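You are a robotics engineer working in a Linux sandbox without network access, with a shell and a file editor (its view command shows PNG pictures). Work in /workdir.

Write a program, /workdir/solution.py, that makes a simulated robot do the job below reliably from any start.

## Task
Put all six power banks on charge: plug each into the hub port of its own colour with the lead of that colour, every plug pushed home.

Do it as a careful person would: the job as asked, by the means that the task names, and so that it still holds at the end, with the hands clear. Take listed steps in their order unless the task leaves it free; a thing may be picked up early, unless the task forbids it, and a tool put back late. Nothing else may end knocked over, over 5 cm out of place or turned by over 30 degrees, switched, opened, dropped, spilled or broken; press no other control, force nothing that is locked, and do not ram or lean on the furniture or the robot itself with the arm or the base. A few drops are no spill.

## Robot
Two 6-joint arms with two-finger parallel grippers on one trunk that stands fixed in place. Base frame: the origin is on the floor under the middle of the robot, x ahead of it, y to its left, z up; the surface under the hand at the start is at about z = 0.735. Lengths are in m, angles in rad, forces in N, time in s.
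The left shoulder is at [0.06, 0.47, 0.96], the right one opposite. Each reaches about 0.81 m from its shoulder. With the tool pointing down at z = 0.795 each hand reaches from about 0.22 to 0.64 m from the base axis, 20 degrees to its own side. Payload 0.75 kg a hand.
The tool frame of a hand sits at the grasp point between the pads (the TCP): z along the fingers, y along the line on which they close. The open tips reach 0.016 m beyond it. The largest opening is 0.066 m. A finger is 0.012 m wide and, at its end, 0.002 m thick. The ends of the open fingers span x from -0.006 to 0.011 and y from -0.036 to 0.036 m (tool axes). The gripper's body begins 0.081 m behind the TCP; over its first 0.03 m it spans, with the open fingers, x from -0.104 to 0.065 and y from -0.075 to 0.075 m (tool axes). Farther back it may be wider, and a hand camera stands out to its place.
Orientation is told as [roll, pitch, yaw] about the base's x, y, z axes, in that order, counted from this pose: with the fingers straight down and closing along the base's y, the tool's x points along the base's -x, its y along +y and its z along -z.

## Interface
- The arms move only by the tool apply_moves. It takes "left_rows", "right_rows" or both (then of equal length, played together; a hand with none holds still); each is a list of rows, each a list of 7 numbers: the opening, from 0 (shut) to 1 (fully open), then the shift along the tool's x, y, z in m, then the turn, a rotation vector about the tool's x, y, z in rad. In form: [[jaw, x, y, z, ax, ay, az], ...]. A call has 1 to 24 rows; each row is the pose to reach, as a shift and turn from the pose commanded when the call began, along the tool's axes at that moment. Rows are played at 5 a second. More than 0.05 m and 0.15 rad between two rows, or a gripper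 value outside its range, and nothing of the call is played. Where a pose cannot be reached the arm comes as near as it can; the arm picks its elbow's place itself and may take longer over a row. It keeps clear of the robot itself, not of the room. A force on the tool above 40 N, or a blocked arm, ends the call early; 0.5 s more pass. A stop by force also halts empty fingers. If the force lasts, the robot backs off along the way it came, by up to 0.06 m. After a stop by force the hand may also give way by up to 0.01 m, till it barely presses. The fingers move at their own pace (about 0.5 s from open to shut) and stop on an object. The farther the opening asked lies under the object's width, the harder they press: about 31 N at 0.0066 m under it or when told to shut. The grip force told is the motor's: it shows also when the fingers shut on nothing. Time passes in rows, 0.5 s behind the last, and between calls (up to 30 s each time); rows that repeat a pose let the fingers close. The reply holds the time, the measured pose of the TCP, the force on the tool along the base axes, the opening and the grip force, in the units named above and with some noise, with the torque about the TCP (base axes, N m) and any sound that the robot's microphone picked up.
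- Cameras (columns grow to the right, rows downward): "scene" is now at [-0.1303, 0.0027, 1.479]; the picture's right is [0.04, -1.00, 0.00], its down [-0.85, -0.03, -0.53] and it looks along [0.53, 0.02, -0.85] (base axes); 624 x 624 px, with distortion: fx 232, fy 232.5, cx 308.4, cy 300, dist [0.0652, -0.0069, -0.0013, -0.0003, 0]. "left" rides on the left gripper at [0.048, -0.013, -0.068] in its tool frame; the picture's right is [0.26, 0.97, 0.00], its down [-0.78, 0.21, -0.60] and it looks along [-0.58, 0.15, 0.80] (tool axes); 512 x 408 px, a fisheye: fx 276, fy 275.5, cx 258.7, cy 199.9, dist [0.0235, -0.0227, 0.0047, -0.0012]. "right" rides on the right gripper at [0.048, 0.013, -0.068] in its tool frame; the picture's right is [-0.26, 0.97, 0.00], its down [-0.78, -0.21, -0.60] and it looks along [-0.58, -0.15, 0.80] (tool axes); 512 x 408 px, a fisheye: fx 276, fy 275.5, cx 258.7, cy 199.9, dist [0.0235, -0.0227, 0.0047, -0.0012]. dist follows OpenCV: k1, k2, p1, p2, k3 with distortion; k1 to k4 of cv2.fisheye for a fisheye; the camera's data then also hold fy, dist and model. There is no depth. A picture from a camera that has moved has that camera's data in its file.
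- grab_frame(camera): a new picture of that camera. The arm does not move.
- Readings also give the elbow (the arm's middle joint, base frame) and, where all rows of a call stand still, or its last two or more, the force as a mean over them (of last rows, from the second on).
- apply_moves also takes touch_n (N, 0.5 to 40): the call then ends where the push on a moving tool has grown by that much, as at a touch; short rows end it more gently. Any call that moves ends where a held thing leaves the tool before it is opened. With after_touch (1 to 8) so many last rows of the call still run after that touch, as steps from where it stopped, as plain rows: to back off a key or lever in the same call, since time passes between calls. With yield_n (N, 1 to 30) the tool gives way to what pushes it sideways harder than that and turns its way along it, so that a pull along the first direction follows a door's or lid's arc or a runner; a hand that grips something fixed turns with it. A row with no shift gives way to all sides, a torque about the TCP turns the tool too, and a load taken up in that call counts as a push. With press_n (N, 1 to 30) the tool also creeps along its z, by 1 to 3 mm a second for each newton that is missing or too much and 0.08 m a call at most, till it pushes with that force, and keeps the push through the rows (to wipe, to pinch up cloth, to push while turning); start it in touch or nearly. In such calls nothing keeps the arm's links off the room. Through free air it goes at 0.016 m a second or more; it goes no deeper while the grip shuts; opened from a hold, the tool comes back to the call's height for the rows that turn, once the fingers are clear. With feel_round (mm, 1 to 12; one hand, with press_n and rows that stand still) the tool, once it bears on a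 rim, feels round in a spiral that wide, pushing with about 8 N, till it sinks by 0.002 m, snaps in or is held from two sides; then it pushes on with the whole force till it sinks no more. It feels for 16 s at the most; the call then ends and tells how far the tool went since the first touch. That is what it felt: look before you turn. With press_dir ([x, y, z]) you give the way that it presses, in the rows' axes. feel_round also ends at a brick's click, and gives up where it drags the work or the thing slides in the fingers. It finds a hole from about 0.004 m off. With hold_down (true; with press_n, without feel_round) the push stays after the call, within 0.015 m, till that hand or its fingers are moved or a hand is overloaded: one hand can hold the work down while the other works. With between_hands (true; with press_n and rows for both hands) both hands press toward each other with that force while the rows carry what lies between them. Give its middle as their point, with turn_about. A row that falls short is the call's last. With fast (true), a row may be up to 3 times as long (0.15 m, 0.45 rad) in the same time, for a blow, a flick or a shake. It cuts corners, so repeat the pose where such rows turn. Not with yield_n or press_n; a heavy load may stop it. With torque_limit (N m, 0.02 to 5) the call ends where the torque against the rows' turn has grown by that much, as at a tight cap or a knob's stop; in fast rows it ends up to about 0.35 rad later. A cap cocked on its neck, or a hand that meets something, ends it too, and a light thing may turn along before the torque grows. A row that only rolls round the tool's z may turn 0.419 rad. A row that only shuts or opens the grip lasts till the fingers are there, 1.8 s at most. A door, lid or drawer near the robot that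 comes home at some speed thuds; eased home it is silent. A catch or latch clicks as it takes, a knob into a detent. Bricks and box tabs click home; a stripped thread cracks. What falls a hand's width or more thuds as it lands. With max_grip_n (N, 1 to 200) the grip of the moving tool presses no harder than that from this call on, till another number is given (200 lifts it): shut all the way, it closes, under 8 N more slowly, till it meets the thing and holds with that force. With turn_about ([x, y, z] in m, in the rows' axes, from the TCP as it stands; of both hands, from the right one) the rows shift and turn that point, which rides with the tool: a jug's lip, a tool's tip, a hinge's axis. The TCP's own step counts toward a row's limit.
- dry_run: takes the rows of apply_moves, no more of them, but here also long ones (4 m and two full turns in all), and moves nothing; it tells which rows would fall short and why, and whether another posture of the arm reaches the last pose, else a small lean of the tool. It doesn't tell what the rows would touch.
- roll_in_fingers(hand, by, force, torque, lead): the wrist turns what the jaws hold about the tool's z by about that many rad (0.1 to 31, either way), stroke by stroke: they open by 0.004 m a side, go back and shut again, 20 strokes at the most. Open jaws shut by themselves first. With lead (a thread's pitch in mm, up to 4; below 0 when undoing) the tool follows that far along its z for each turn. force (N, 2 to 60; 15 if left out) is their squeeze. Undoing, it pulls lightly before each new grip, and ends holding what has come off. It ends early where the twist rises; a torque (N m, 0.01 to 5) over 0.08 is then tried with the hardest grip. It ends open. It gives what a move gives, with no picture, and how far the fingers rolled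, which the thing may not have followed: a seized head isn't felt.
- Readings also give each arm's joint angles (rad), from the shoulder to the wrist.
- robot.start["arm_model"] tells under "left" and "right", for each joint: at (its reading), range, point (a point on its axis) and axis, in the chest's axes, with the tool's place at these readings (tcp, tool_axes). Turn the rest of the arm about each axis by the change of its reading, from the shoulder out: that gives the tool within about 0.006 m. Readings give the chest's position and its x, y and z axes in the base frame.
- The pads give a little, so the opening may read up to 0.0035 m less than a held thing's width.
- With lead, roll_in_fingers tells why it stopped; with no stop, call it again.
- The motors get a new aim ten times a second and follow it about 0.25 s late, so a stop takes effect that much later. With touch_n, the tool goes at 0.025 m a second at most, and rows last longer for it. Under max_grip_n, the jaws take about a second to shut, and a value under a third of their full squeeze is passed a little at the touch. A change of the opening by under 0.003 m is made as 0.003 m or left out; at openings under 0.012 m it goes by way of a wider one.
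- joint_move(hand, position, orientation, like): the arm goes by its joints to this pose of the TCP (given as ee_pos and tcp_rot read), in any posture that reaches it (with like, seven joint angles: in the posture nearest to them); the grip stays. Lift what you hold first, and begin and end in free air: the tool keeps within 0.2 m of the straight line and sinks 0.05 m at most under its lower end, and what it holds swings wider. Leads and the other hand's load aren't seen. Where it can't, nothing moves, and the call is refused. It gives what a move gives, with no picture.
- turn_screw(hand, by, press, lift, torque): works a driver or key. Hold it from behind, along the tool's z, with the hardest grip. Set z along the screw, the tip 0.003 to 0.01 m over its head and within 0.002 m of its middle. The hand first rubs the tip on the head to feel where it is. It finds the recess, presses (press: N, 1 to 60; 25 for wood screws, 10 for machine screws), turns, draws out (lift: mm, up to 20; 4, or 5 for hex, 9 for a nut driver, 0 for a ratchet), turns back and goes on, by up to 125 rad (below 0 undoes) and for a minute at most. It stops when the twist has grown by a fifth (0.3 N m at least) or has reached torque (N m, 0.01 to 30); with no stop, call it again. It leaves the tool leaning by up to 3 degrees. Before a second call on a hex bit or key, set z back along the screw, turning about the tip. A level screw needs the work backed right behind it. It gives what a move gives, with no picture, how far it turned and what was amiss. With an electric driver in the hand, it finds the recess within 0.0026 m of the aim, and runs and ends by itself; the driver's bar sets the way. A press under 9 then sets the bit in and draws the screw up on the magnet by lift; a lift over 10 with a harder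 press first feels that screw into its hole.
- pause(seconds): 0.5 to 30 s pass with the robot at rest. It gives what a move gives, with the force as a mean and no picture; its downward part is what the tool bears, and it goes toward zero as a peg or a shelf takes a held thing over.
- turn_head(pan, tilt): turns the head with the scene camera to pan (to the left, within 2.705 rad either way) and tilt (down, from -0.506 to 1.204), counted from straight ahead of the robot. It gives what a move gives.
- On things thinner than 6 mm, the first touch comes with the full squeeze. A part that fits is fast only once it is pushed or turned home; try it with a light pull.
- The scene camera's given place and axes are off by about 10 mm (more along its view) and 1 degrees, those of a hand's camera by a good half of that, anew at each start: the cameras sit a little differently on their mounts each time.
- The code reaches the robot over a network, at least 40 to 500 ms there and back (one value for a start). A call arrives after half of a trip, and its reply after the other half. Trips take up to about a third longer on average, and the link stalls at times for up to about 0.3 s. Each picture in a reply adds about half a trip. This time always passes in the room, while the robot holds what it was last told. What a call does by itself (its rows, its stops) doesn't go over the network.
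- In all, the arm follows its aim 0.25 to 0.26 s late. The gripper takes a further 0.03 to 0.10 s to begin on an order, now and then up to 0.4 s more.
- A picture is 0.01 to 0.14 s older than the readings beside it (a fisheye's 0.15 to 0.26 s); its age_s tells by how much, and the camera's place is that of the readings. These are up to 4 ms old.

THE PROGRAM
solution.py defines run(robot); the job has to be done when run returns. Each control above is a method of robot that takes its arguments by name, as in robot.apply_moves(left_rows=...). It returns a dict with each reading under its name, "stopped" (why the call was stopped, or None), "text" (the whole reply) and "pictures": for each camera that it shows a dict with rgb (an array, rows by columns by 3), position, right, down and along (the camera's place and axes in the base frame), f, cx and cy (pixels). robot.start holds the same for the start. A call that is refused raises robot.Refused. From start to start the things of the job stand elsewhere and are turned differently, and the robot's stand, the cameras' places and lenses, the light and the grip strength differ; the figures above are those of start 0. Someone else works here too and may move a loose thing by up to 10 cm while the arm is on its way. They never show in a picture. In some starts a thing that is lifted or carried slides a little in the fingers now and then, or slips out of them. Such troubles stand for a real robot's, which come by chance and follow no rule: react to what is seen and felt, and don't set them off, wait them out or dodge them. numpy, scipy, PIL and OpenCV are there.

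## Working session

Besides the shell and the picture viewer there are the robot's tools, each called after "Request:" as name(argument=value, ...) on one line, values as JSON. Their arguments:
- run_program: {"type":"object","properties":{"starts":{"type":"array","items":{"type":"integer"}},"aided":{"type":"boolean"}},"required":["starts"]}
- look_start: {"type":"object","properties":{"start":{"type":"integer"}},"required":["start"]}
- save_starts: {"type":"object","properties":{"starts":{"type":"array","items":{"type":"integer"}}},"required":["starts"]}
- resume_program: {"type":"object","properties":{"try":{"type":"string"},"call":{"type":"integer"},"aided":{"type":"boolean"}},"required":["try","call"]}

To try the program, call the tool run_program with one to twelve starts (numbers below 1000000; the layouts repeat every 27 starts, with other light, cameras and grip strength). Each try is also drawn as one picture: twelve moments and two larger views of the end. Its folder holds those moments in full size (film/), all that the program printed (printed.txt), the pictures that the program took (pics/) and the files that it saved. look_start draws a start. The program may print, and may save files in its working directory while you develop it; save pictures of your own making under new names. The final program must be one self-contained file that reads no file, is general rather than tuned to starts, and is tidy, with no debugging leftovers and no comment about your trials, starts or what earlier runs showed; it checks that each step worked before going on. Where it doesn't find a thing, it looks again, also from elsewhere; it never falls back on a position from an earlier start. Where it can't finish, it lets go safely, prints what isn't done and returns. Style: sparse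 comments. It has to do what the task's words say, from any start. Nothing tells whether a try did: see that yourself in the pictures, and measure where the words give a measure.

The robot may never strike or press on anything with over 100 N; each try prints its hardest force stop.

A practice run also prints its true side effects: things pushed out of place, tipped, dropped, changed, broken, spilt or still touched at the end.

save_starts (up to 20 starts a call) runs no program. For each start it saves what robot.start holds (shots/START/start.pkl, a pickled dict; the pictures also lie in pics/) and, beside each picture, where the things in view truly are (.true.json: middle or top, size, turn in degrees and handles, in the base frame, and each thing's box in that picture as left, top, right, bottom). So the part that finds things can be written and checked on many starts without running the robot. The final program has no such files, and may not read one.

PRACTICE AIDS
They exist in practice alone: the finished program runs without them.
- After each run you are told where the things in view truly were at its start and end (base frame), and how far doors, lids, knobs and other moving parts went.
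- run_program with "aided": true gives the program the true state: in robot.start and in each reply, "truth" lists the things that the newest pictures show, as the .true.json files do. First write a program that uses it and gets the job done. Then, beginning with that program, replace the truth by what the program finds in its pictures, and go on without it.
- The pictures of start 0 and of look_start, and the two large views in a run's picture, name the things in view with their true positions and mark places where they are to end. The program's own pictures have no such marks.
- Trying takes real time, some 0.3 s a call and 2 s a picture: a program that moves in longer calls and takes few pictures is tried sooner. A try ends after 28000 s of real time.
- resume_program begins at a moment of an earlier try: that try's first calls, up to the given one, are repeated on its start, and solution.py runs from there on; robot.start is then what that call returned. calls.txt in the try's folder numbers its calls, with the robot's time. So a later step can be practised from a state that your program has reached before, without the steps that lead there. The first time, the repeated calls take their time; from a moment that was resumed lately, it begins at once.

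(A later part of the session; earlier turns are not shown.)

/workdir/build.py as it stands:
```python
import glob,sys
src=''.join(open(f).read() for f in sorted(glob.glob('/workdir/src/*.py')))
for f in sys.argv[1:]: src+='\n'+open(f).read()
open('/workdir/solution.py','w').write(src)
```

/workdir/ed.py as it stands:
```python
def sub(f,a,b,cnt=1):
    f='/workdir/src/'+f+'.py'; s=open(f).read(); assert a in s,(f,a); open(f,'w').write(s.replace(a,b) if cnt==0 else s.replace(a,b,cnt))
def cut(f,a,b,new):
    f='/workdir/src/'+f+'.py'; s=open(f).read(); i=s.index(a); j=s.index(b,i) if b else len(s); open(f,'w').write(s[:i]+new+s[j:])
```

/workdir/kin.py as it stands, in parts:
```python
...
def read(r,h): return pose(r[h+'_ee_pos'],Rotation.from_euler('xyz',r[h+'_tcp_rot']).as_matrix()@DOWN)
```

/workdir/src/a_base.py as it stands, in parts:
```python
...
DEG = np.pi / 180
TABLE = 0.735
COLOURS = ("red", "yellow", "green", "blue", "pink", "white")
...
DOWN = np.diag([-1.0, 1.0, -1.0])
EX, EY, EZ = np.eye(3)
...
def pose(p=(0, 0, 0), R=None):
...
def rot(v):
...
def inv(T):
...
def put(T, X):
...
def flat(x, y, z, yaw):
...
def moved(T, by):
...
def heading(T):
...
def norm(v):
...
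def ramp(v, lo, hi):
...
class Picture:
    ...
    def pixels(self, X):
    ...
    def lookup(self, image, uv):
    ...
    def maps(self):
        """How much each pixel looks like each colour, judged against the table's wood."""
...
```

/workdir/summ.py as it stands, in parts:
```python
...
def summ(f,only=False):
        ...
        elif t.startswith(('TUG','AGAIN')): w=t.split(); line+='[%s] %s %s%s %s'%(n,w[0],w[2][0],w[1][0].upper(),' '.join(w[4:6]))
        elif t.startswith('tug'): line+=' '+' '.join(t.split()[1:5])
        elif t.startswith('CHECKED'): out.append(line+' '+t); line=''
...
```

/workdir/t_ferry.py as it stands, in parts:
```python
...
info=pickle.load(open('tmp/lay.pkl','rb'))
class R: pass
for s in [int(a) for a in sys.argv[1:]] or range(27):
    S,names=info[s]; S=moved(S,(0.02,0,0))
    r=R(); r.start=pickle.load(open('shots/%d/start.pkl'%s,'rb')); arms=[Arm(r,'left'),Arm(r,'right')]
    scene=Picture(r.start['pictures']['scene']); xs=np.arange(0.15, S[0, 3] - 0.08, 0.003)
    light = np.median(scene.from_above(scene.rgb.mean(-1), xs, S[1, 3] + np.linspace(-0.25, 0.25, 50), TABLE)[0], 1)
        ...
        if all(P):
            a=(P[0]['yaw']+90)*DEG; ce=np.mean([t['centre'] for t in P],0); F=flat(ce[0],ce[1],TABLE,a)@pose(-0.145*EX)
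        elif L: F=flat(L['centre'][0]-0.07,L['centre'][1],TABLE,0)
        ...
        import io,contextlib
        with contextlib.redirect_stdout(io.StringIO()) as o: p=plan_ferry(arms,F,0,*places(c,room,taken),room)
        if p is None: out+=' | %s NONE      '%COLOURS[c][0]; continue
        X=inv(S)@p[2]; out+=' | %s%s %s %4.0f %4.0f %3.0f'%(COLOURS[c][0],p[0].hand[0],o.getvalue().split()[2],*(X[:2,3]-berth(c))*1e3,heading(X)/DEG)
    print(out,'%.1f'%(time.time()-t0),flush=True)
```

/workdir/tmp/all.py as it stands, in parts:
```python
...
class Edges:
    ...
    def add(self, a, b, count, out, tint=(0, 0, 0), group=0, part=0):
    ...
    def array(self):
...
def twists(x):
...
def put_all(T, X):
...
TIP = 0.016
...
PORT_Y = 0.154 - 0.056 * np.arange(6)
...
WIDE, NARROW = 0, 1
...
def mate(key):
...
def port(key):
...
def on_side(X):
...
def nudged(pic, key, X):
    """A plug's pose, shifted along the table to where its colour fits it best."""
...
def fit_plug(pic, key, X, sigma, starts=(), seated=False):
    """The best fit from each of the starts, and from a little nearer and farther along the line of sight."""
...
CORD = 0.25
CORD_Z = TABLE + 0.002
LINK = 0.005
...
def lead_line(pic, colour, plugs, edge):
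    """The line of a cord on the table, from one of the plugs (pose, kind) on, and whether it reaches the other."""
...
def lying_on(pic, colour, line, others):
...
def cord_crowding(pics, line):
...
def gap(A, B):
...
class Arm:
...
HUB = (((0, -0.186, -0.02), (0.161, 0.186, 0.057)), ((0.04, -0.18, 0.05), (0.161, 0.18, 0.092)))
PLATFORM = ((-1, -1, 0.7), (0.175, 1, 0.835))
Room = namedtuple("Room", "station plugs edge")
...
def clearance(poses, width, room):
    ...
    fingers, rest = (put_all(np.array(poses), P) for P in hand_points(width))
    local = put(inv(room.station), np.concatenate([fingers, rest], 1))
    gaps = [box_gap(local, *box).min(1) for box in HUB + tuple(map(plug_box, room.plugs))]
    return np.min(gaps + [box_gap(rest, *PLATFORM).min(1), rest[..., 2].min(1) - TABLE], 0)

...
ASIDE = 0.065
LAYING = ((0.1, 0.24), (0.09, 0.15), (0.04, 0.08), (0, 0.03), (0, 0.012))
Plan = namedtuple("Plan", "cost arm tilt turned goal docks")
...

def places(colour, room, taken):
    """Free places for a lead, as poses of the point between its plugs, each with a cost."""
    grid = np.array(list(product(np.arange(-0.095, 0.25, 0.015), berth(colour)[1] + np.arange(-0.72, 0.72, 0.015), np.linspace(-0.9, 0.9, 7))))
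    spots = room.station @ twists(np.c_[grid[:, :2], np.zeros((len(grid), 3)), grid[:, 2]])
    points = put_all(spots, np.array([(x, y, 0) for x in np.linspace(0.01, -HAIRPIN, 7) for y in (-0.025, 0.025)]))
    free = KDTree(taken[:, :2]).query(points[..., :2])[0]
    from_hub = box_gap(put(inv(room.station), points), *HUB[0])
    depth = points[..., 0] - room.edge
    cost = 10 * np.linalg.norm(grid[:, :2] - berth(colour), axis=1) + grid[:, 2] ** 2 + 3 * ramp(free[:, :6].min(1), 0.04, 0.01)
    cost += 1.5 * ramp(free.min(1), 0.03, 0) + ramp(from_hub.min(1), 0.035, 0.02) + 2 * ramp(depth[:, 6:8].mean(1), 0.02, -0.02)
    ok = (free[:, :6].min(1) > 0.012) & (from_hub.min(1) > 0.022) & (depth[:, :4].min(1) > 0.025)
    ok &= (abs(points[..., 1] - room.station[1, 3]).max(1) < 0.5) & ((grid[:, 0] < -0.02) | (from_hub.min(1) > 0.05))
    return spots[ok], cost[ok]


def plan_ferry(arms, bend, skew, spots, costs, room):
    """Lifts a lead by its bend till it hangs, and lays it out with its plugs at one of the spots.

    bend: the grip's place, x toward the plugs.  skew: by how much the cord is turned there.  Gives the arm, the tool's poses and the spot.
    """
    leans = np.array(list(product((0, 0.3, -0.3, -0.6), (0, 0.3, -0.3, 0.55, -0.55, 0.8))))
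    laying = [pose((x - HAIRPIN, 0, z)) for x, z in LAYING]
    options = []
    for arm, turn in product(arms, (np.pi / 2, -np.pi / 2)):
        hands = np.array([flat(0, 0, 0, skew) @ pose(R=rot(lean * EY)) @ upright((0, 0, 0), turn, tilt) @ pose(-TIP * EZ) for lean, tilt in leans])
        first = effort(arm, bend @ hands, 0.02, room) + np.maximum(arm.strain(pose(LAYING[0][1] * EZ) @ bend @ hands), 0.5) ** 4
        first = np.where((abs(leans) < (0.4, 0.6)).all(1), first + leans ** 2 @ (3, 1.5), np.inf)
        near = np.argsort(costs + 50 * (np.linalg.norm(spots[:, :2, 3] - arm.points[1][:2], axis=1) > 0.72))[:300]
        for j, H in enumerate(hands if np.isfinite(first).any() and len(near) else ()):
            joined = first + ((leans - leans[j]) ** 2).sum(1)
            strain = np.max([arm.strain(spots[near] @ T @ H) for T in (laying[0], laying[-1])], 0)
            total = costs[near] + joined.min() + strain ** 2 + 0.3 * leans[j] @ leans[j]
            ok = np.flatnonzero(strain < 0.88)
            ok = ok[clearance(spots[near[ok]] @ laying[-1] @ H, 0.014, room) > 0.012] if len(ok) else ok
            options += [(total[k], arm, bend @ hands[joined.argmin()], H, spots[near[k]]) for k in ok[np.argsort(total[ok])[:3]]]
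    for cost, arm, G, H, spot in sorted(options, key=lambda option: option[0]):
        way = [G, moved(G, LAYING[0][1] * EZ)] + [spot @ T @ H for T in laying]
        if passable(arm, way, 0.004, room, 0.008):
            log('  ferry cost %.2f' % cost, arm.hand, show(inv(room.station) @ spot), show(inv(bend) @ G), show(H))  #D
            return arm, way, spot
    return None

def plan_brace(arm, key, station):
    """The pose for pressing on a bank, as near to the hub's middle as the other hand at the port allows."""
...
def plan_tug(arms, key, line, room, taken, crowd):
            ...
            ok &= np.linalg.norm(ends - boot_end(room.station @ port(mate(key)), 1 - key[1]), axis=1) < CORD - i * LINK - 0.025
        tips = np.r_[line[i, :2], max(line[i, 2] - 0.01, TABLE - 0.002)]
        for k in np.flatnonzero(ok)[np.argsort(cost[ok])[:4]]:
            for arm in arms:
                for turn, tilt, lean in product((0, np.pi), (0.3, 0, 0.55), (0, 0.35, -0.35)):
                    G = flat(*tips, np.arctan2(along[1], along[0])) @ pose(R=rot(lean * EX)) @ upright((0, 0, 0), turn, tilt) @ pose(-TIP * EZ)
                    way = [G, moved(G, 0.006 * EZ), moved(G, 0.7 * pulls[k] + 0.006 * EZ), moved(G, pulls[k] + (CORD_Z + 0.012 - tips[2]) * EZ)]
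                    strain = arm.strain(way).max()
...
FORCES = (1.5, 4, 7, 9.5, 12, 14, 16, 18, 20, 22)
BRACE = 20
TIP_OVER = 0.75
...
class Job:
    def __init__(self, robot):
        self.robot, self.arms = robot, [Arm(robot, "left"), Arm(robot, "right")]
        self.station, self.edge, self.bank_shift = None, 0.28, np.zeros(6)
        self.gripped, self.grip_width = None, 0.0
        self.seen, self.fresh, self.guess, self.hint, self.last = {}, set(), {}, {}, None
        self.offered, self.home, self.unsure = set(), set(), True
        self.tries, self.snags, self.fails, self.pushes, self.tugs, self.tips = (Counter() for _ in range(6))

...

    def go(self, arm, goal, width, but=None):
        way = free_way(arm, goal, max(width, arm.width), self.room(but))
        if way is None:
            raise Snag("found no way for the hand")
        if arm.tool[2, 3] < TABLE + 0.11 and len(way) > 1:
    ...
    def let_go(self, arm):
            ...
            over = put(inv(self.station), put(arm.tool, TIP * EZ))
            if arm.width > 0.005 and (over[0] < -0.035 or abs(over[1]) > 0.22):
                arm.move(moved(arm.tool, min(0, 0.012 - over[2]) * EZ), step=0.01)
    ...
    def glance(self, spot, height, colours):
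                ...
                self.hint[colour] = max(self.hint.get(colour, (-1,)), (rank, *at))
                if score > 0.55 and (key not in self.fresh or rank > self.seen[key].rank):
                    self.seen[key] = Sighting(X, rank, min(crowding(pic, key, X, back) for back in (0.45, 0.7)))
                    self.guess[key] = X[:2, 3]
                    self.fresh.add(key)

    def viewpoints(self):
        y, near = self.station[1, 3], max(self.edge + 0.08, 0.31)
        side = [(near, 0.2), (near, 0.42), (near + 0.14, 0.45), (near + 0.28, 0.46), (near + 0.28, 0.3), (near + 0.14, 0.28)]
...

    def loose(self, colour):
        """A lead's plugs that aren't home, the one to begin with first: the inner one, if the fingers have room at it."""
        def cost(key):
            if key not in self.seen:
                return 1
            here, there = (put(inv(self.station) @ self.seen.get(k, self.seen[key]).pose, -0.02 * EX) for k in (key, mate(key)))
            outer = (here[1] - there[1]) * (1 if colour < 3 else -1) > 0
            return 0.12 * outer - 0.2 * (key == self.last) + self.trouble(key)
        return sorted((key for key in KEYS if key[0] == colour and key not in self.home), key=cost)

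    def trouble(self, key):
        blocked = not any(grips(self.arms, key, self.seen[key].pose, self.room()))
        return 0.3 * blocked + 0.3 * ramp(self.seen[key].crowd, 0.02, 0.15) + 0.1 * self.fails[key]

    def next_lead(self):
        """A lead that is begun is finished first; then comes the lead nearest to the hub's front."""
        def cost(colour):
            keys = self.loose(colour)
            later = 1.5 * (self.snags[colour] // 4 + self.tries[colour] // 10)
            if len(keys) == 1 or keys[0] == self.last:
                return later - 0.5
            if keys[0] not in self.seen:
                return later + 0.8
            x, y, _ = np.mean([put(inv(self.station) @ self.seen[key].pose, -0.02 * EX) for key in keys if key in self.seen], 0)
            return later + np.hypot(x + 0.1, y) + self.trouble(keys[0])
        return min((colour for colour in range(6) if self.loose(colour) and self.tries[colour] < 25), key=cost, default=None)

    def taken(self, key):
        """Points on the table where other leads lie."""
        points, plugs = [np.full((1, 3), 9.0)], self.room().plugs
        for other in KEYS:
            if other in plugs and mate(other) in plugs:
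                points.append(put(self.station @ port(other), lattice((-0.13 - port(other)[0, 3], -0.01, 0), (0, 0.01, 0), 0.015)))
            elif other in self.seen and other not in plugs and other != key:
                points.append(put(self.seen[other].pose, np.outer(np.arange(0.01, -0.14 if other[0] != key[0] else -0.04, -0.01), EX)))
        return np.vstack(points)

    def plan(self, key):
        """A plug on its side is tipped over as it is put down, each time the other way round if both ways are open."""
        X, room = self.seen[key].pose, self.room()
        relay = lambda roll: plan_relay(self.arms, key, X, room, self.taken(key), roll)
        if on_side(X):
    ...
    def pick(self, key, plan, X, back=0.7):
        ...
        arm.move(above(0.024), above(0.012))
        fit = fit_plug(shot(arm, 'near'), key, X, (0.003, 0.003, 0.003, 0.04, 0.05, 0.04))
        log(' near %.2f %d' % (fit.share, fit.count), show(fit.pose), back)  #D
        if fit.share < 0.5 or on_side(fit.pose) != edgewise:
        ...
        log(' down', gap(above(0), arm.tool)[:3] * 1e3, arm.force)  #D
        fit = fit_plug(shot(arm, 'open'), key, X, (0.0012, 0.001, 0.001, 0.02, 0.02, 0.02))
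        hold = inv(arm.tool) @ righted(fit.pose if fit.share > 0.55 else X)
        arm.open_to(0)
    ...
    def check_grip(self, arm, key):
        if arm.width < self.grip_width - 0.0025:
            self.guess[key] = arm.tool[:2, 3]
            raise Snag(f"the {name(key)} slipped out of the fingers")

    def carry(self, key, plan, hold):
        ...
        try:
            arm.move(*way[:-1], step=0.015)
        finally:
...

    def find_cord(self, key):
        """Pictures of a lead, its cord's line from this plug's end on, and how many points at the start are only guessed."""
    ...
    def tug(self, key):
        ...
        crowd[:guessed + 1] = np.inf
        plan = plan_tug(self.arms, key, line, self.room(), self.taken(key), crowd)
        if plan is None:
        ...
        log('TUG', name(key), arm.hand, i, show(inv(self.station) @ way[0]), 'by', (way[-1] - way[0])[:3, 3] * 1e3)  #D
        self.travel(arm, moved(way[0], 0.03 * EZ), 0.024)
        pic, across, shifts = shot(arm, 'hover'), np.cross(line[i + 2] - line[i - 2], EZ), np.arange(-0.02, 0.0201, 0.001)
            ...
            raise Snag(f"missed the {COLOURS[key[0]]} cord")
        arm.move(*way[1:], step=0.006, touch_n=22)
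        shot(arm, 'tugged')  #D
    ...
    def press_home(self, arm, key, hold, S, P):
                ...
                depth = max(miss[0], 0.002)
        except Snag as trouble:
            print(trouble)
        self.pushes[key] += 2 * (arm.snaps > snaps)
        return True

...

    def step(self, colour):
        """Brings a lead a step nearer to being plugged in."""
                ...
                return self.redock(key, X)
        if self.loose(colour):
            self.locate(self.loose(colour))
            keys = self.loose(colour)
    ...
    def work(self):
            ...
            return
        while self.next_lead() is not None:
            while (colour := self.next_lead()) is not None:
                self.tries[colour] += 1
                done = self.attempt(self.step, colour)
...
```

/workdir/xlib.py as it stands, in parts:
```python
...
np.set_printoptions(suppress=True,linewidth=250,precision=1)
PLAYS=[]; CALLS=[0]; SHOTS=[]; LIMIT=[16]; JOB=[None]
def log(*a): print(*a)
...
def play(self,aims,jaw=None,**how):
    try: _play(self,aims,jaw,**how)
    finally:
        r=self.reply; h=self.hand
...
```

```bash
cd /workdir; cat > tmp/e2.py <<'E'
import sys; sys.path.insert(0,'/workdir')
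from ed import *
sub('e_room','PLATFORM = ((-1, -1, 0.7), (0.175, 1, 0.835))','PLATFORM = ((-1, -1, 0.6), (0.183, 1, 0.838))')
sub('e_room','''    local = put(inv(room.station), np.concatenate([fingers, rest], 1))
''','''    points = np.concatenate([fingers, rest], 1)
    local = put(inv(room.station), points)
''')
sub('e_room','box_gap(rest, *PLATFORM)','box_gap(points, *PLATFORM)')
cut('f_plan','def places(','def plan_brace(','''def places(colour, room, taken):
    """Free places for a lead, as poses of the point between its plugs, each with a cost."""
    grid = np.array(list(product(np.arange(-0.095, 0.25, 0.015), berth(colour)[1] + np.arange(-0.72, 0.72, 0.015), np.linspace(-0.9, 0.9, 7))))
    spots = room.station @ twists(np.c_[grid[:, :2], np.zeros((len(grid), 3)), grid[:, 2]])
    points = put_all(spots, np.array([(x, y, 0) for x in np.linspace(0.01, -HAIRPIN, 7) for y in (-0.025, 0.025)]))
    free = KDTree(taken[:, :2]).query(points[..., :2])[0]
    from_hub = box_gap(put(inv(room.station), points), *HUB[0]).min(1)
    depth = points[..., 0] - room.edge
    cost = 10 * np.linalg.norm(grid[:, :2] - berth(colour), axis=1) + grid[:, 2] ** 2 + 3 * ramp(free[:, :6].min(1), 0.04, 0.01)
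    cost += ramp(free.min(1), 0.03, 0) + ramp(from_hub, 0.035, 0.005) + 2 * ramp(depth[:, 6:8].mean(1), 0.02, -0.02)
    ok = (free[:, :6].min(1) > 0.012) & (from_hub > np.where(grid[:, 0] < -0.03, 0.005, 0.05)) & (depth[:, :4].min(1) > 0.025)
    ok &= (abs(points[..., 1] - room.station[1, 3]).max(1) < 0.5) & (points[..., 0].min(1) > PLATFORM[1][0] - 0.015)
    return spots[ok], cost[ok]


def cord_grip(line, i, turn, tilt, lean):
    """The tool's pose for taking a cord at a point of its line, leaning along the cord by `tilt` and across it by `lean`."""
    along = line[i - 2] - line[i + 2]
    tips = flat(*line[i, :2], max(line[i, 2] - 0.01, TABLE - 0.002), np.arctan2(along[1], along[0]))
    return tips @ pose(R=rot(lean * EX)) @ upright((0, 0, 0), turn, tilt) @ pose(-TIP * EZ)


def ferry_ways(arm, turn, line, i, bend, spots, costs, room):
    """Ways to ferry a lead with this grip, each with its cost and its spot; the hand may lean otherwise at the end."""
    leans = np.array(list(product((0, 0.3, -0.3, 0.55, -0.55, 0.8, 1.0), (0, 0.3, -0.3, 0.5, -0.5))))
    grips = np.array([cord_grip(line, i, turn, *lean) for lean in leans])
    first = effort(arm, grips, 0.02, room) + np.maximum(arm.strain(pose(LAYING[0][1] * EZ) @ grips), 0.5) ** 4
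    first = np.where(leans[:, 0] < 0.6, first + leans ** 2 @ (1.5, 3), np.inf)
    near = np.argsort(costs + 50 * (np.linalg.norm(put_all(spots, -0.1 * EX[None])[:, 0, :2] - arm.points[1][:2], axis=1) > 0.75))[:200]
    for lean, H in zip(leans, inv(bend) @ grips) if np.isfinite(first).any() else ():
        joined = first + ((leans - lean) ** 2).sum(1)
        poses = np.array([spots[near] @ pose((x - HAIRPIN, 0, z)) @ H for x, z in LAYING])
        strain = np.maximum(arm.strain(poses[0]), arm.strain(poses[-1]))
        total = costs[near] + joined.min() + strain ** 2 + 0.3 * lean @ lean
        ok = np.flatnonzero(strain < 0.88)
        ok = ok[np.argsort(total[ok])[:40]]
        for end in (len(LAYING), len(LAYING) - 1) if len(ok) else ():
            for k in ok[clearance(poses[end - 1, ok], 0.014, room) > 0.01][:2]:
                G = grips[joined.argmin()]
                yield total[k] + 0.5 * (end < len(LAYING)), [G, moved(G, LAYING[0][1] * EZ), *poses[:end, k]], spots[near[k]]


def plan_ferry(arms, line, crowd, spots, costs, room):
    """Lifts a lead by its bend till it hangs, and lays it out with its plugs at one of the spots.

    crowd: a cost for each point of the line.  Gives the arm, the point's number, the tool's poses and the spot.
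    """
    middle = max(len(line), round(CORD / LINK)) // 2
    ahead = line.mean(0) - line[middle]
    bend = flat(*line[middle, :2], TABLE, np.arctan2(ahead[1], ahead[0]))
    holds = sorted((crowd[i] + 0.08 * abs(i - middle), i) for i in range(middle - 14, min(middle + 15, len(line) - 2), 2))
    best, tried = (np.inf, None), 0
    for own, i in holds if len(spots) else ():
        options = [(own + cost, arm, way, spot) for arm, turn in product(arms, (0, np.pi))
                   for cost, way, spot in ferry_ways(arm, turn, line, i, bend, spots, costs, room)]
        for cost, arm, way, spot in sorted(options, key=lambda option: option[0]):
            if cost < best[0] and passable(arm, way, 0.004, room, 0.008):
                best = cost, (arm, i, way, spot)
        tried += bool(options)
        if best[0] < own + costs.min() + 0.7 * tried:
            break
    if best[1]: log('  ferry cost %.2f' % best[0], best[1][0].hand, best[1][1] - middle, len(best[1][2]), show(inv(room.station) @ best[1][3]), show(inv(bend) @ best[1][2][0] @ pose(R=DOWN)))  #D
    return best[1]


''')
sub('f_plan','LAYING = ((0.1, 0.24), (0.09, 0.15), (0.04, 0.08), (0, 0.03), (0, 0.012))','LAYING = ((0.1, 0.24), (0.09, 0.15), (0.05, 0.1), (0.02, 0.06), (0, 0.015))')
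sub('f_plan','''        tips = np.r_[line[i, :2], max(line[i, 2] - 0.01, TABLE - 0.002)]
''','')
sub('f_plan','G = flat(*tips, np.arctan2(along[1], along[0])) @ pose(R=rot(lean * EX)) @ upright((0, 0, 0), turn, tilt) @ pose(-TIP * EZ)','G = cord_grip(line, i, turn, tilt, lean)')
sub('f_plan','(CORD_Z + 0.012 - tips[2])','(CORD_Z + 0.012 - put(G, TIP * EZ)[2])')
E
python3 tmp/e2.py; python3 - <<'E'
s=open('/workdir/t_ferry.py').read()
s=s.replace("p=plan_ferry(arms,F,0,*places(c,room,taken),room)","p=plan_ferry(arms,put(F,HP),np.zeros(len(HP)),*places(c,room,taken),room)")
s=s.replace("class R: pass","""class R: pass
HP=[]
for t in np.arange(-26,27)*0.005:
    a=min(abs(t)/0.025,np.pi/2); HP.append((0.025*(1-np.cos(a))+abs(t)-0.025*a,-np.sign(t)*0.025*np.sin(a),0.002))
HP=np.array(HP)""")
s=s.replace("X=inv(S)@p[2]; out+=' | %s%s %s %4.0f","X=inv(S)@p[3]; out+=' | %s%s %s i%d%s %4.0f").replace("o.getvalue().split()[2],","o.getvalue().split()[2],p[1]-26,'H'*(len(p[2])<7),")
s=s.replace("-0.145*EX","-0.14*EX")
open('/workdir/t_ferry.py','w').write(s)
E
(python3 t_ferry.py $(seq 0 13) > tmp/f1.txt &  python3 t_ferry.py $(seq 14 26) > tmp/f2.txt; wait); cat tmp/f1.txt tmp/f2.txt | tr -s ' '
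```

```text
 0 | rl 0.18 i0 -0 0 -0 | yl 0.72 i-2 -0 0 -0 | gl 0.30 i0 0 0 -0 | br 0.66 i0 0 0 -0 | pr 0.57 i0H 0 0 -0 | wr 0.55 i0 15 15 17 2.6
 1 | rl 0.09 i0 -0 0 -0 | yr 0.75 i0 -0 0 -0 | gl 0.89 i-2 0 0 -0 | br 0.06 i0 -0 0 -0 | pr 0.06 i0 0 0 -0 | wr 0.36 i0 -0 0 -0 5.1
 2 | rl 1.53 i-2 0 0 -52 | yl 2.82 i-2H 15 0 -17 | gl 3.39 i0 60 315 -0 | br 1.51 i0 0 0 52 | pr 1.93 i0 60 -105 -0 | wr 1.08 i0 60 -60 -0 2.7
 3 | rl 0.63 i0 0 0 -0 | yl 0.67 i0 -0 0 -17 | gl 1.94 i-2H -0 15 -0 | br 0.39 i0 0 0 -0 | pr 0.76 i0 -0 0 -17 | wr 1.56 i-8 0 0 -0 3.2
 4 | rl 0.66 i0 0 0 -17 | yl 1.90 i-8 0 0 -0 | gl 1.33 i-2H 0 0 -17 | br 1.17 i0H 15 0 -0 | pr 1.30 i0 15 -45 34 | wr 1.07 i0 15 0 34 2.6
 5 | rl 0.52 i0 0 0 17 | yl 0.60 i0 0 0 -0 | gl 0.72 i0 0 0 -0 | br 0.06 i0 0 0 -0 | pr 0.06 i0 -0 0 -0 | wr 0.08 i0 0 0 -0 2.8
 6 | rl 0.11 i0 -0 0 -0 | yl 0.73 i0 -0 0 -0 | gl 0.68 i0 -0 0 -0 | br 0.18 i0 -0 0 -0 | pr 0.18 i0 -0 0 -0 | wr 0.20 i0 0 0 -0 2.8
 7 | rl 0.26 i0 0 0 -0 | yl 0.80 i0H 0 0 -0 | gl 0.98 i0H 0 0 -0 | br 0.34 i0 0 0 -0 | pr 0.18 i0 0 0 -0 | wr 0.43 i0 0 0 -0 2.9
 8 | rl 0.06 i0 0 0 -0 | yl 0.54 i0 0 0 -0 | gl 0.34 i0 -0 0 -0 | br 0.18 i0 -0 0 -0 | pr 0.07 i0 -0 0 -0 | wr 0.06 i0 -0 0 -0 2.8
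 9 | rl 0.06 i0 0 0 -0 | yl 1.51 i-2 0 0 -0 | gl 0.46 i0 -15 15 -0 | br 0.48 i0 0 0 -0 | pr 1.45 i6 0 0 -0 | wr 0.18 i0 -0 0 -0 2.4
10 | rl 0.37 i0 0 0 -0 | yl 1.55 i6 -15 15 17 | gl 0.47 i0 -15 15 -0 | br 0.18 i0 -0 0 -0 | pr 0.29 i0 0 0 -0 | wr 0.06 i0 0 0 -0 2.7
11 | rl 0.35 i0 -0 0 -17 | yl 1.02 i0 0 0 -17 | gl 1.90 i-2 -0 15 17 | br 0.18 i0 0 0 -0 | pr 0.18 i0 -0 0 -0 | wr 0.51 i0 -0 0 -0 2.9
12 | rl 0.06 i0 0 0 -0 | yl 1.57 i-8 0 0 -0 | gl 0.28 i0 0 0 -0 | br 0.23 i0 0 0 -0 | pr 0.54 i0 0 0 -0 | wr 0.46 i0 0 0 -0 2.9
13 | rl 0.30 i0 -0 0 -0 | yl 0.96 i0H -15 15 -0 | gl 1.84 i0H 0 0 -0 | br 0.45 i0 -0 0 -17 | pr 0.88 i0 15 0 -0 | wr 1.08 i0 30 -45 -17 2.6
14 | rl 0.46 i0 0 0 -0 | yr 1.49 i0H -0 0 -0 | gl 1.42 i0H 0 0 -0 | br 2.27 i4 15 0 -17 | pr 1.70 i0 105 -105 -0 | wr 1.97 i0 90 -60 -0 5.2
15 | rl 0.53 i0 0 0 -0 | yl 1.36 i0 0 0 -17 | gl 1.81 i0 15 15 -0 | br 0.12 i0 0 0 -0 | pr 0.06 i0 0 0 -0 | wr 0.51 i0 0 0 -0 2.7
16 | rl 0.28 i0 0 0 -0 | yl 0.85 i0 -15 0 -17 | gl 1.24 i0 0 0 -17 | br 0.18 i0 0 0 -0 | pr 0.51 i0 0 0 -0 | wr 0.97 i0 0 0 -0 5.4
17 | rl 0.39 i0 0 0 -0 | yl 0.90 i0 0 0 -0 | gl 0.97 i0H 0 15 -0 | br 1.23 i0 0 0 -0 | pr 0.22 i0 0 0 -0 | wr 0.18 i0 0 0 -0 3.0
18 | rl 0.06 i0 0 0 -0 | yl 0.29 i0 0 0 -0 | gl 0.43 i0 0 0 -0 | br 0.32 i0 0 0 -0 | pr 0.06 i0 0 0 -0 | wr 0.06 i0 0 0 -0 4.9
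19 | rl 0.19 i0 -0 0 -0 | yl 0.49 i0 0 0 -0 | gl 1.05 i0 0 0 -0 | br 0.06 i0 -0 0 -0 | pr 1.24 i4 -0 0 -0 | wr 0.14 i0 -0 0 -0 3.0
20 | rl 0.06 i0 0 0 -0 | yl 0.54 i0 0 0 -0 | gl 0.25 i0 0 0 -0 | br 0.23 i0 0 0 -0 | pr 0.14 i0 0 0 -0 | wr 0.06 i0 0 0 -0 2.8
21 | rl 0.06 i0 0 0 -0 | yl 0.28 i0 0 0 -0 | gl 1.07 i0 0 0 -0 | br 0.13 i0 0 0 -0 | pr 0.12 i0 0 0 -0 | wr 0.36 i0 -0 0 -0 2.7
22 | rl 0.59 i0 -0 15 -0 | yr 0.57 i0 -0 0 -0 | gl 1.82 i0H 0 15 -0 | br 0.18 i0 -0 0 -0 | pr 0.18 i0 -0 0 -0 | wr 0.22 i0 0 0 -0 2.6
23 | rl 0.06 i0 0 0 -0 | yl 0.35 i0 -0 15 -0 | gl 0.71 i-2 -0 0 -17 | br 0.48 i0 -0 0 -0 | pr 0.36 i0 0 15 -0 | wr 0.56 i0 15 15 17 2.6
24 | rl 0.46 i0 0 0 -17 | yr 1.15 i4 0 0 -0 | gl 1.45 i0H 0 15 -0 | br 0.36 i0 0 0 -0 | pr 0.18 i0 0 0 -0 | wr 1.56 i4 0 0 -0 5.0
25 | rl 0.34 i0 0 0 -0 | yl 0.36 i0 0 0 -17 | gl 0.99 i0 0 0 -17 | br 0.88 i0 15 15 -0 | pr 1.35 i0 15 15 -0 | wr 1.02 i0 45 -60 -17 2.7
26 | rl 0.06 i0 -0 0 -0 | yl 0.34 i0 -0 0 -17 | gl 0.45 i0 -0 0 -17 | br 0.92 i0 15 15 -0 | pr 1.35 i0 75 -105 -0 | wr 1.24 i0 60 -60 -0 2.4
```

```bash
cd /workdir; cat > tmp/e3.py <<'E'
import sys; sys.path.insert(0,'/workdir')
from ed import *
J='g_job'
sub(J,'BRACE = 20','BRACE = 13\nFERRIES = 5')
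sub(J,'''        self.station, self.edge, self.bank_shift''','''        self.arms[0].other, self.arms[1].other = self.arms[::-1]
        self.station, self.edge, self.bank_shift''')
sub(J,'self.seen, self.fresh, self.guess, self.hint, self.last = {}, set(), {}, {}, None','self.seen, self.fresh, self.guess, self.hint, self.lines, self.last = {}, set(), {}, {}, {}, None')
sub(J,'self.tugs, self.tips = (Counter() for _ in range(6))','self.tugs, self.tips, self.ferries = (Counter() for _ in range(7))')
sub(J,'''    def go(self, arm, goal, width, but=None):
''','''    def go(self, arm, goal, width, but=None):
        if arm.adrift:
            self.rise(arm)
''')
cut(J,'            if arm.width > 0.005 and (over[0]','        finally:','''            if arm.width > 0.0008 and (over[0] < -0.035 or abs(over[1]) > 0.22):
                arm.move(moved(arm.tool, min(0, 0.012 - over[2]) * EZ), step=0.01, touch_n=20)
''')
sub(J,'''                if score > 0.55 and (key not in self.fresh or rank > self.seen[key].rank):''','''                if score > 0.55 and (key not in self.fresh or rank > self.seen[key].rank or rank > 0.55 and norm(X[:2, 3] - self.guess[key]) > 0.035):''')
sub(J,'''                    self.fresh.add(key)

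''','''                    self.fresh.add(key)
        return pic

''')
cut(J,'    def loose(self, colour):','    def plan(self, key):','''    def loose(self, colour):
        """A lead's plugs that aren't home, the left one first, so that the other stays on the side that is still free."""
        def cost(key):
            if key not in self.seen:
                return 1
            here, there = (put(inv(self.station) @ self.seen.get(k, self.seen[key]).pose, -0.02 * EX) for k in (key, mate(key)))
            return 0.25 * (here[1] < there[1]) + 0.1 * self.fails[key]
        return sorted((key for key in KEYS if key[0] == colour and key not in self.home), key=cost)

    def queue(self):
        """The unfinished leads from left to right; one that gives much trouble waits till the others are done."""
        return sorted((colour for colour in range(6) if self.loose(colour) and self.tries[colour] < 30),
                      key=lambda colour: self.snags[colour] // 6 + self.tries[colour] // 15)

    def unplugged(self):
        """The leads that lie on the table with both ends."""
        return [colour for colour in range(6) if all(key[0] != colour for key in self.room().plugs)]

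    def footprint(self, colour):
        """Points on the table where a lead lies."""
        keys, plugs = [(colour, WIDE), (colour, NARROW)], self.room().plugs
        if plugs >= set(keys):
            return put(self.station, lattice((-0.13, PORT_Y[colour] - 0.06, 0), (0, PORT_Y[colour] + 0.01, 0), 0.015))
        poses = [self.station @ port(key) if key in plugs else self.seen[key].pose for key in keys if key in plugs or key in self.seen]
        length = 0.04 if colour in self.lines else HAIRPIN
        return np.vstack([put(X, np.outer(np.arange(0.01, -length, -0.01), EX)) for X in poses] + [self.lines.get(colour, np.zeros((0, 3)))])

    def taken(self, colour):
        return np.vstack([np.full((1, 3), 9.0)] + [self.footprint(other) for other in range(6) if other != colour])

    def in_lane(self, colour):
        """Another loose lead that lies where this one is to go, if there is any."""
        for other in self.unplugged():
            gaps = box_gap(put(inv(self.station), self.footprint(other)) * (1, 1, 0), *lane(colour))
            if other != colour and self.ferries[other] < FERRIES - 2 and (gaps < 0.002).any():
                return other
        return None

    def berthed(self, colour):
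        """Whether both plugs of a lead lie flat, side by side and free, a little to the right of their ports."""
        keys = self.loose(colour)
        if not self.fresh >= set(keys):
            return False
        left, right = (inv(self.station) @ self.seen[key].pose for key in keys)
        x, y = left[:2, 3] - berth(colour) - (0, 0.025)
        near = abs(x) < 0.05 and y > -0.06 or self.ferries[colour] and abs(x) < 0.13 and y > -0.15
        neat = all(abs(heading(X)) < 1.1 and not on_side(X) for X in (left, right)) and left[1, 3] - right[1, 3] > 0.02
        return near and y < 0.035 and neat and all(self.seen[key].crowd < 0.08 for key in keys)

''')
sub(J,'room, self.taken(key), roll)','room, np.vstack([self.taken(key[0]), self.footprint(key[0])[-8:]]), roll)')
sub(J,'self.room(), self.taken(key), crowd)','self.room(), self.taken(key[0]), crowd)')
sub(J,'''        fit = fit_plug(shot(arm, 'near'), key, X, (0.003, 0.003, 0.003, 0.04, 0.05, 0.04))
''','''        pic = shot(arm, 'near')
        fit = fit_plug(pic, key, X, (0.003, 0.003, 0.003, 0.04, 0.05, 0.04), [X, nudged(pic, key, X)])
''')
sub(J,'''        fit = fit_plug(shot(arm, 'open'), key, X, (0.0012, 0.001, 0.001, 0.02, 0.02, 0.02))
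''','''        pic = shot(arm, 'open')
        fit = fit_plug(pic, key, X, (0.0012, 0.001, 0.001, 0.02, 0.02, 0.02))
        if fit.share < 0.55:
            fit = fit_plug(pic, key, nudged(pic, key, X), (0.002, 0.001, 0.0015, 0.02, 0.02, 0.04))
''')
sub(J,'arm.move(*way[:-1], step=0.015)','arm.move(*way[:-1], step=0.015, touch_n=GUARD)')
sub(J,'FERRIES = 5','FERRIES = 5\nGUARD = 25')
sub(J,'''            self.guess[key] = arm.tool[:2, 3]
            if loose:''','''            self.guess[key] = arm.tool[:2, 3]
            self.lines.pop(key[0], None)
            if loose:''')
cut(J,"        self.travel(arm, moved(way[0], 0.03 * EZ), 0.024)","        arm.move(*way[1:], step=0.006, touch_n=22)",'''        shift = self.take_cord(arm, key[0], line[max(i - 3, 0):i + 4], way[0])
        way = [moved(T, shift) for T in way]
''')
sub(J,"step=0.006, touch_n=22)","step=0.006, touch_n=GUARD)")
sub(J,'''    def find_cord(self, key):''','''    def take_cord(self, arm, colour, stretch, grip):
        """Grips a stretch of cord; tells by how much it lay off its expected place."""
        self.travel(arm, moved(grip, 0.03 * EZ), 0.03)
        pic, grid = shot(arm, 'hover'), np.array([(a, b, 0) for a, b in product(np.linspace(-0.025, 0.025, 51), repeat=2)])
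        shown = pic.lookup(cv2.GaussianBlur(cv2.dilate(pic.maps[colour], np.ones((3, 3))), (0, 0), 2), pic.pixels(stretch + grid[:, None])).mean(1)
        k = (shown - 5 * np.linalg.norm(grid, axis=1)).argmax()
        if shown[k] < 0.4:
            raise Snag(f"the {COLOURS[colour]} cord is not where it was")
        grip = moved(grip, grid[k] - 0.01 * ramp(put(grip, TIP * EZ)[0], self.edge, self.edge - 0.02) * EZ)
        arm.settle(moved(grip, 0.018 * EZ), 0.002, 0.008, jaw=0.02)
        arm.settle(grip, 0.005, step=0.005)
        arm.open_to(0)
        log('  tug shift %.0f,%.0f %.2f width %.1f' % (*grid[k, :2] * 1e3, shown[k], arm.width * 1e3), gap(grip, arm.tool)[:3] * 1e3, arm.force)  #D
        if not 0.0008 < arm.width < 0.0045:
            raise Snag(f"missed the {COLOURS[colour]} cord")
        return grid[k]

    def study(self, colour, enough=lambda: False):
        """Looks at a loose lead as a whole; gives the picture and the line of its cord."""
        keys, best = [(colour, WIDE), (colour, NARROW)], (None, ())
        for shift in ((-0.02, 0), (-0.05, 0.04), (-0.05, -0.04)):
            if not self.seen.keys() & keys:
                self.locate(keys)
            if not self.seen.keys() & keys:
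                raise Snag(f"did not find the {COLOURS[colour]} lead")
            spot = self.footprint(colour).mean(0)[:2] + shift
            self.fresh -= set(keys)
            self.lines.pop(colour, None)
            pic = self.glance(spot, 0.17, self.unplugged())
            plugs = [(self.seen[key].pose, key[1]) for key in keys if key in self.fresh]
            if not plugs:
                self.locate(keys)
                continue
            line, whole = lead_line(pic, colour, plugs, self.edge)
            log('  line', COLOURS[colour], len(line), whole)  #D
            SHOTS[-1]['line'] = line  #D
            if whole:
                self.lines[colour] = line
            if whole or enough():
                return pic, line
            best = max(best, (pic, line), key=lambda view: len(view[1]))
        return best

    def ferry(self, colour, pic, line, waiting=()):
        """Moves a loose lead as near to its berth as there is room; a lead that lies on it is moved instead."""
        if len(line) < 30:
            raise Snag(f"could not follow the {COLOURS[colour]} cord")
        others = [other for other in self.unplugged() if other not in (colour, *waiting) and self.ferries[other] < FERRIES - 2]
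        top = lying_on(pic, colour, line, others)
        if top is not None:
            log('NOTE', COLOURS[top], 'lies on', COLOURS[colour])  #D
            return self.ferry(top, *self.study(top), (colour, *waiting))
        before = self.queue()[:self.queue().index(colour)] if colour in self.queue() else self.queue()
        taken = np.vstack([self.taken(colour)] + [put(self.station, lattice(*lane(other), 0.015)) for other in before])
        crowd = cord_crowding([pic], line) + np.random.default_rng(sum(self.tries.values())).random(len(line)) * min(0.2 * self.ferries[colour], 0.6)
        self.ferries[colour] += 1
        plan = plan_ferry(self.arms, line, crowd, *places(colour, self.room(), taken), self.room())
        if plan is None:
            raise Snag(f"found no way to move the {COLOURS[colour]} lead")
        arm, i, way, spot = plan
        log('FERRY', COLOURS[colour], arm.hand, i, (inv(self.station) @ spot)[:2, 3] * 1e3, '%.0f' % (heading(inv(self.station) @ spot) / DEG))  #D
        self.take_cord(arm, colour, line[i - 8:i + 9], way[0])
        arm.move(moved(arm.tool, 0.1 * EZ), step=0.015, touch_n=GUARD)
        arm.move(*way[1:3], step=0.02, rest=3)
        if SCENE: self.robot.grab_frame(camera='scene')  #D
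        arm.move(*way[3:], step=0.01)
        if arm.width < 0.0008:
            raise Snag(f"the {COLOURS[colour]} lead slipped out of the fingers")
        self.release(arm)
        self.lines.pop(colour, None)
        self.last = (colour, WIDE)  #D
        for key, y in (((colour, WIDE), 0.025), ((colour, NARROW), -0.025)):
            self.seen[key], self.guess[key], self.fails[key] = Sighting(spot @ pose(y * EY), 0, 0), put(spot, y * EY)[:2], 0
            self.fresh.discard(key)

    def find_cord(self, key):''')
sub(J,'''        except Snag as trouble:
            print(trouble)
''','''        except Snag as trouble:
            print(trouble)
            self.pushes[key] += arm.adrift
''')
sub(J,'''        if self.loose(colour):
            self.locate(self.loose(colour))''','''        if colour in self.unplugged() and self.ferries[colour] < FERRIES:
            return self.begin(colour)
        if self.loose(colour):
            self.locate(self.loose(colour))''')
sub(J,'''    def step(self, colour):''','''    def begin(self, colour):
        """Clears a loose lead's lane, or brings the lead to its berth, or from there plugs in its first end."""
        if self.in_lane(colour) is None:
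            view = self.study(colour, lambda: self.berthed(colour))
        other = self.in_lane(colour)
        if other is not None:
            log('NOTE', COLOURS[other], 'is in the lane of', COLOURS[colour])  #D
            return self.ferry(other, *self.study(other))
        key = self.loose(colour)[0]
        plan = self.berthed(colour) and self.fails[key] < 2 and plan_direct(self.arms, key, self.seen[key].pose, self.room())
        if plan:
            return self.bring(key, plan)
        log('   lies', *[show(inv(self.station) @ self.seen[k].pose) + ' %.2f' % self.seen[k].crowd for k in self.loose(colour) if k in self.fresh])  #D
        self.ferry(colour, *view)

    def step(self, colour):''')
cut(J,'        while self.next_lead() is not None:','                self.tries[colour] += 1','''        while self.queue():
            while self.queue():
                colour = self.queue()[0]
''')
s=open('/workdir/xlib.py').read().replace("LIMIT=[16];","LIMIT=[24]; SCENE=False;"); open('/workdir/xlib.py','w').write(s)
s=open('/workdir/summ.py').read()
s=s.replace("        elif t.startswith('tug'):","        elif t.startswith('FERRY'): line+='[%s] '%n+re.sub(r'\\.\\d?| (?= )','',t)\n        elif t.startswith('line'): line+=' L'+t.split()[2]+t.split()[3][0]+' '\n        elif t.startswith('tug'):").replace("' '.join(t.split()[1:5])","' '.join(t.split()[2:6])")
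s=s.replace("r'^\\[\\d+\\] \\w\\w c","r'^( L\\w+ )*\\[\\d+\\] \\w\\w c")
open('/workdir/summ.py','w').write(s)
E
python3 tmp/e3.py; grep -n "def trouble\|self.trouble\|next_lead" src/*.py; python3 build.py xlib.py; python3 lint.py
```

```text
undefined {}
unused ['rays', 'MM', 'run']
set only ['used', 'x']
no attr []
```

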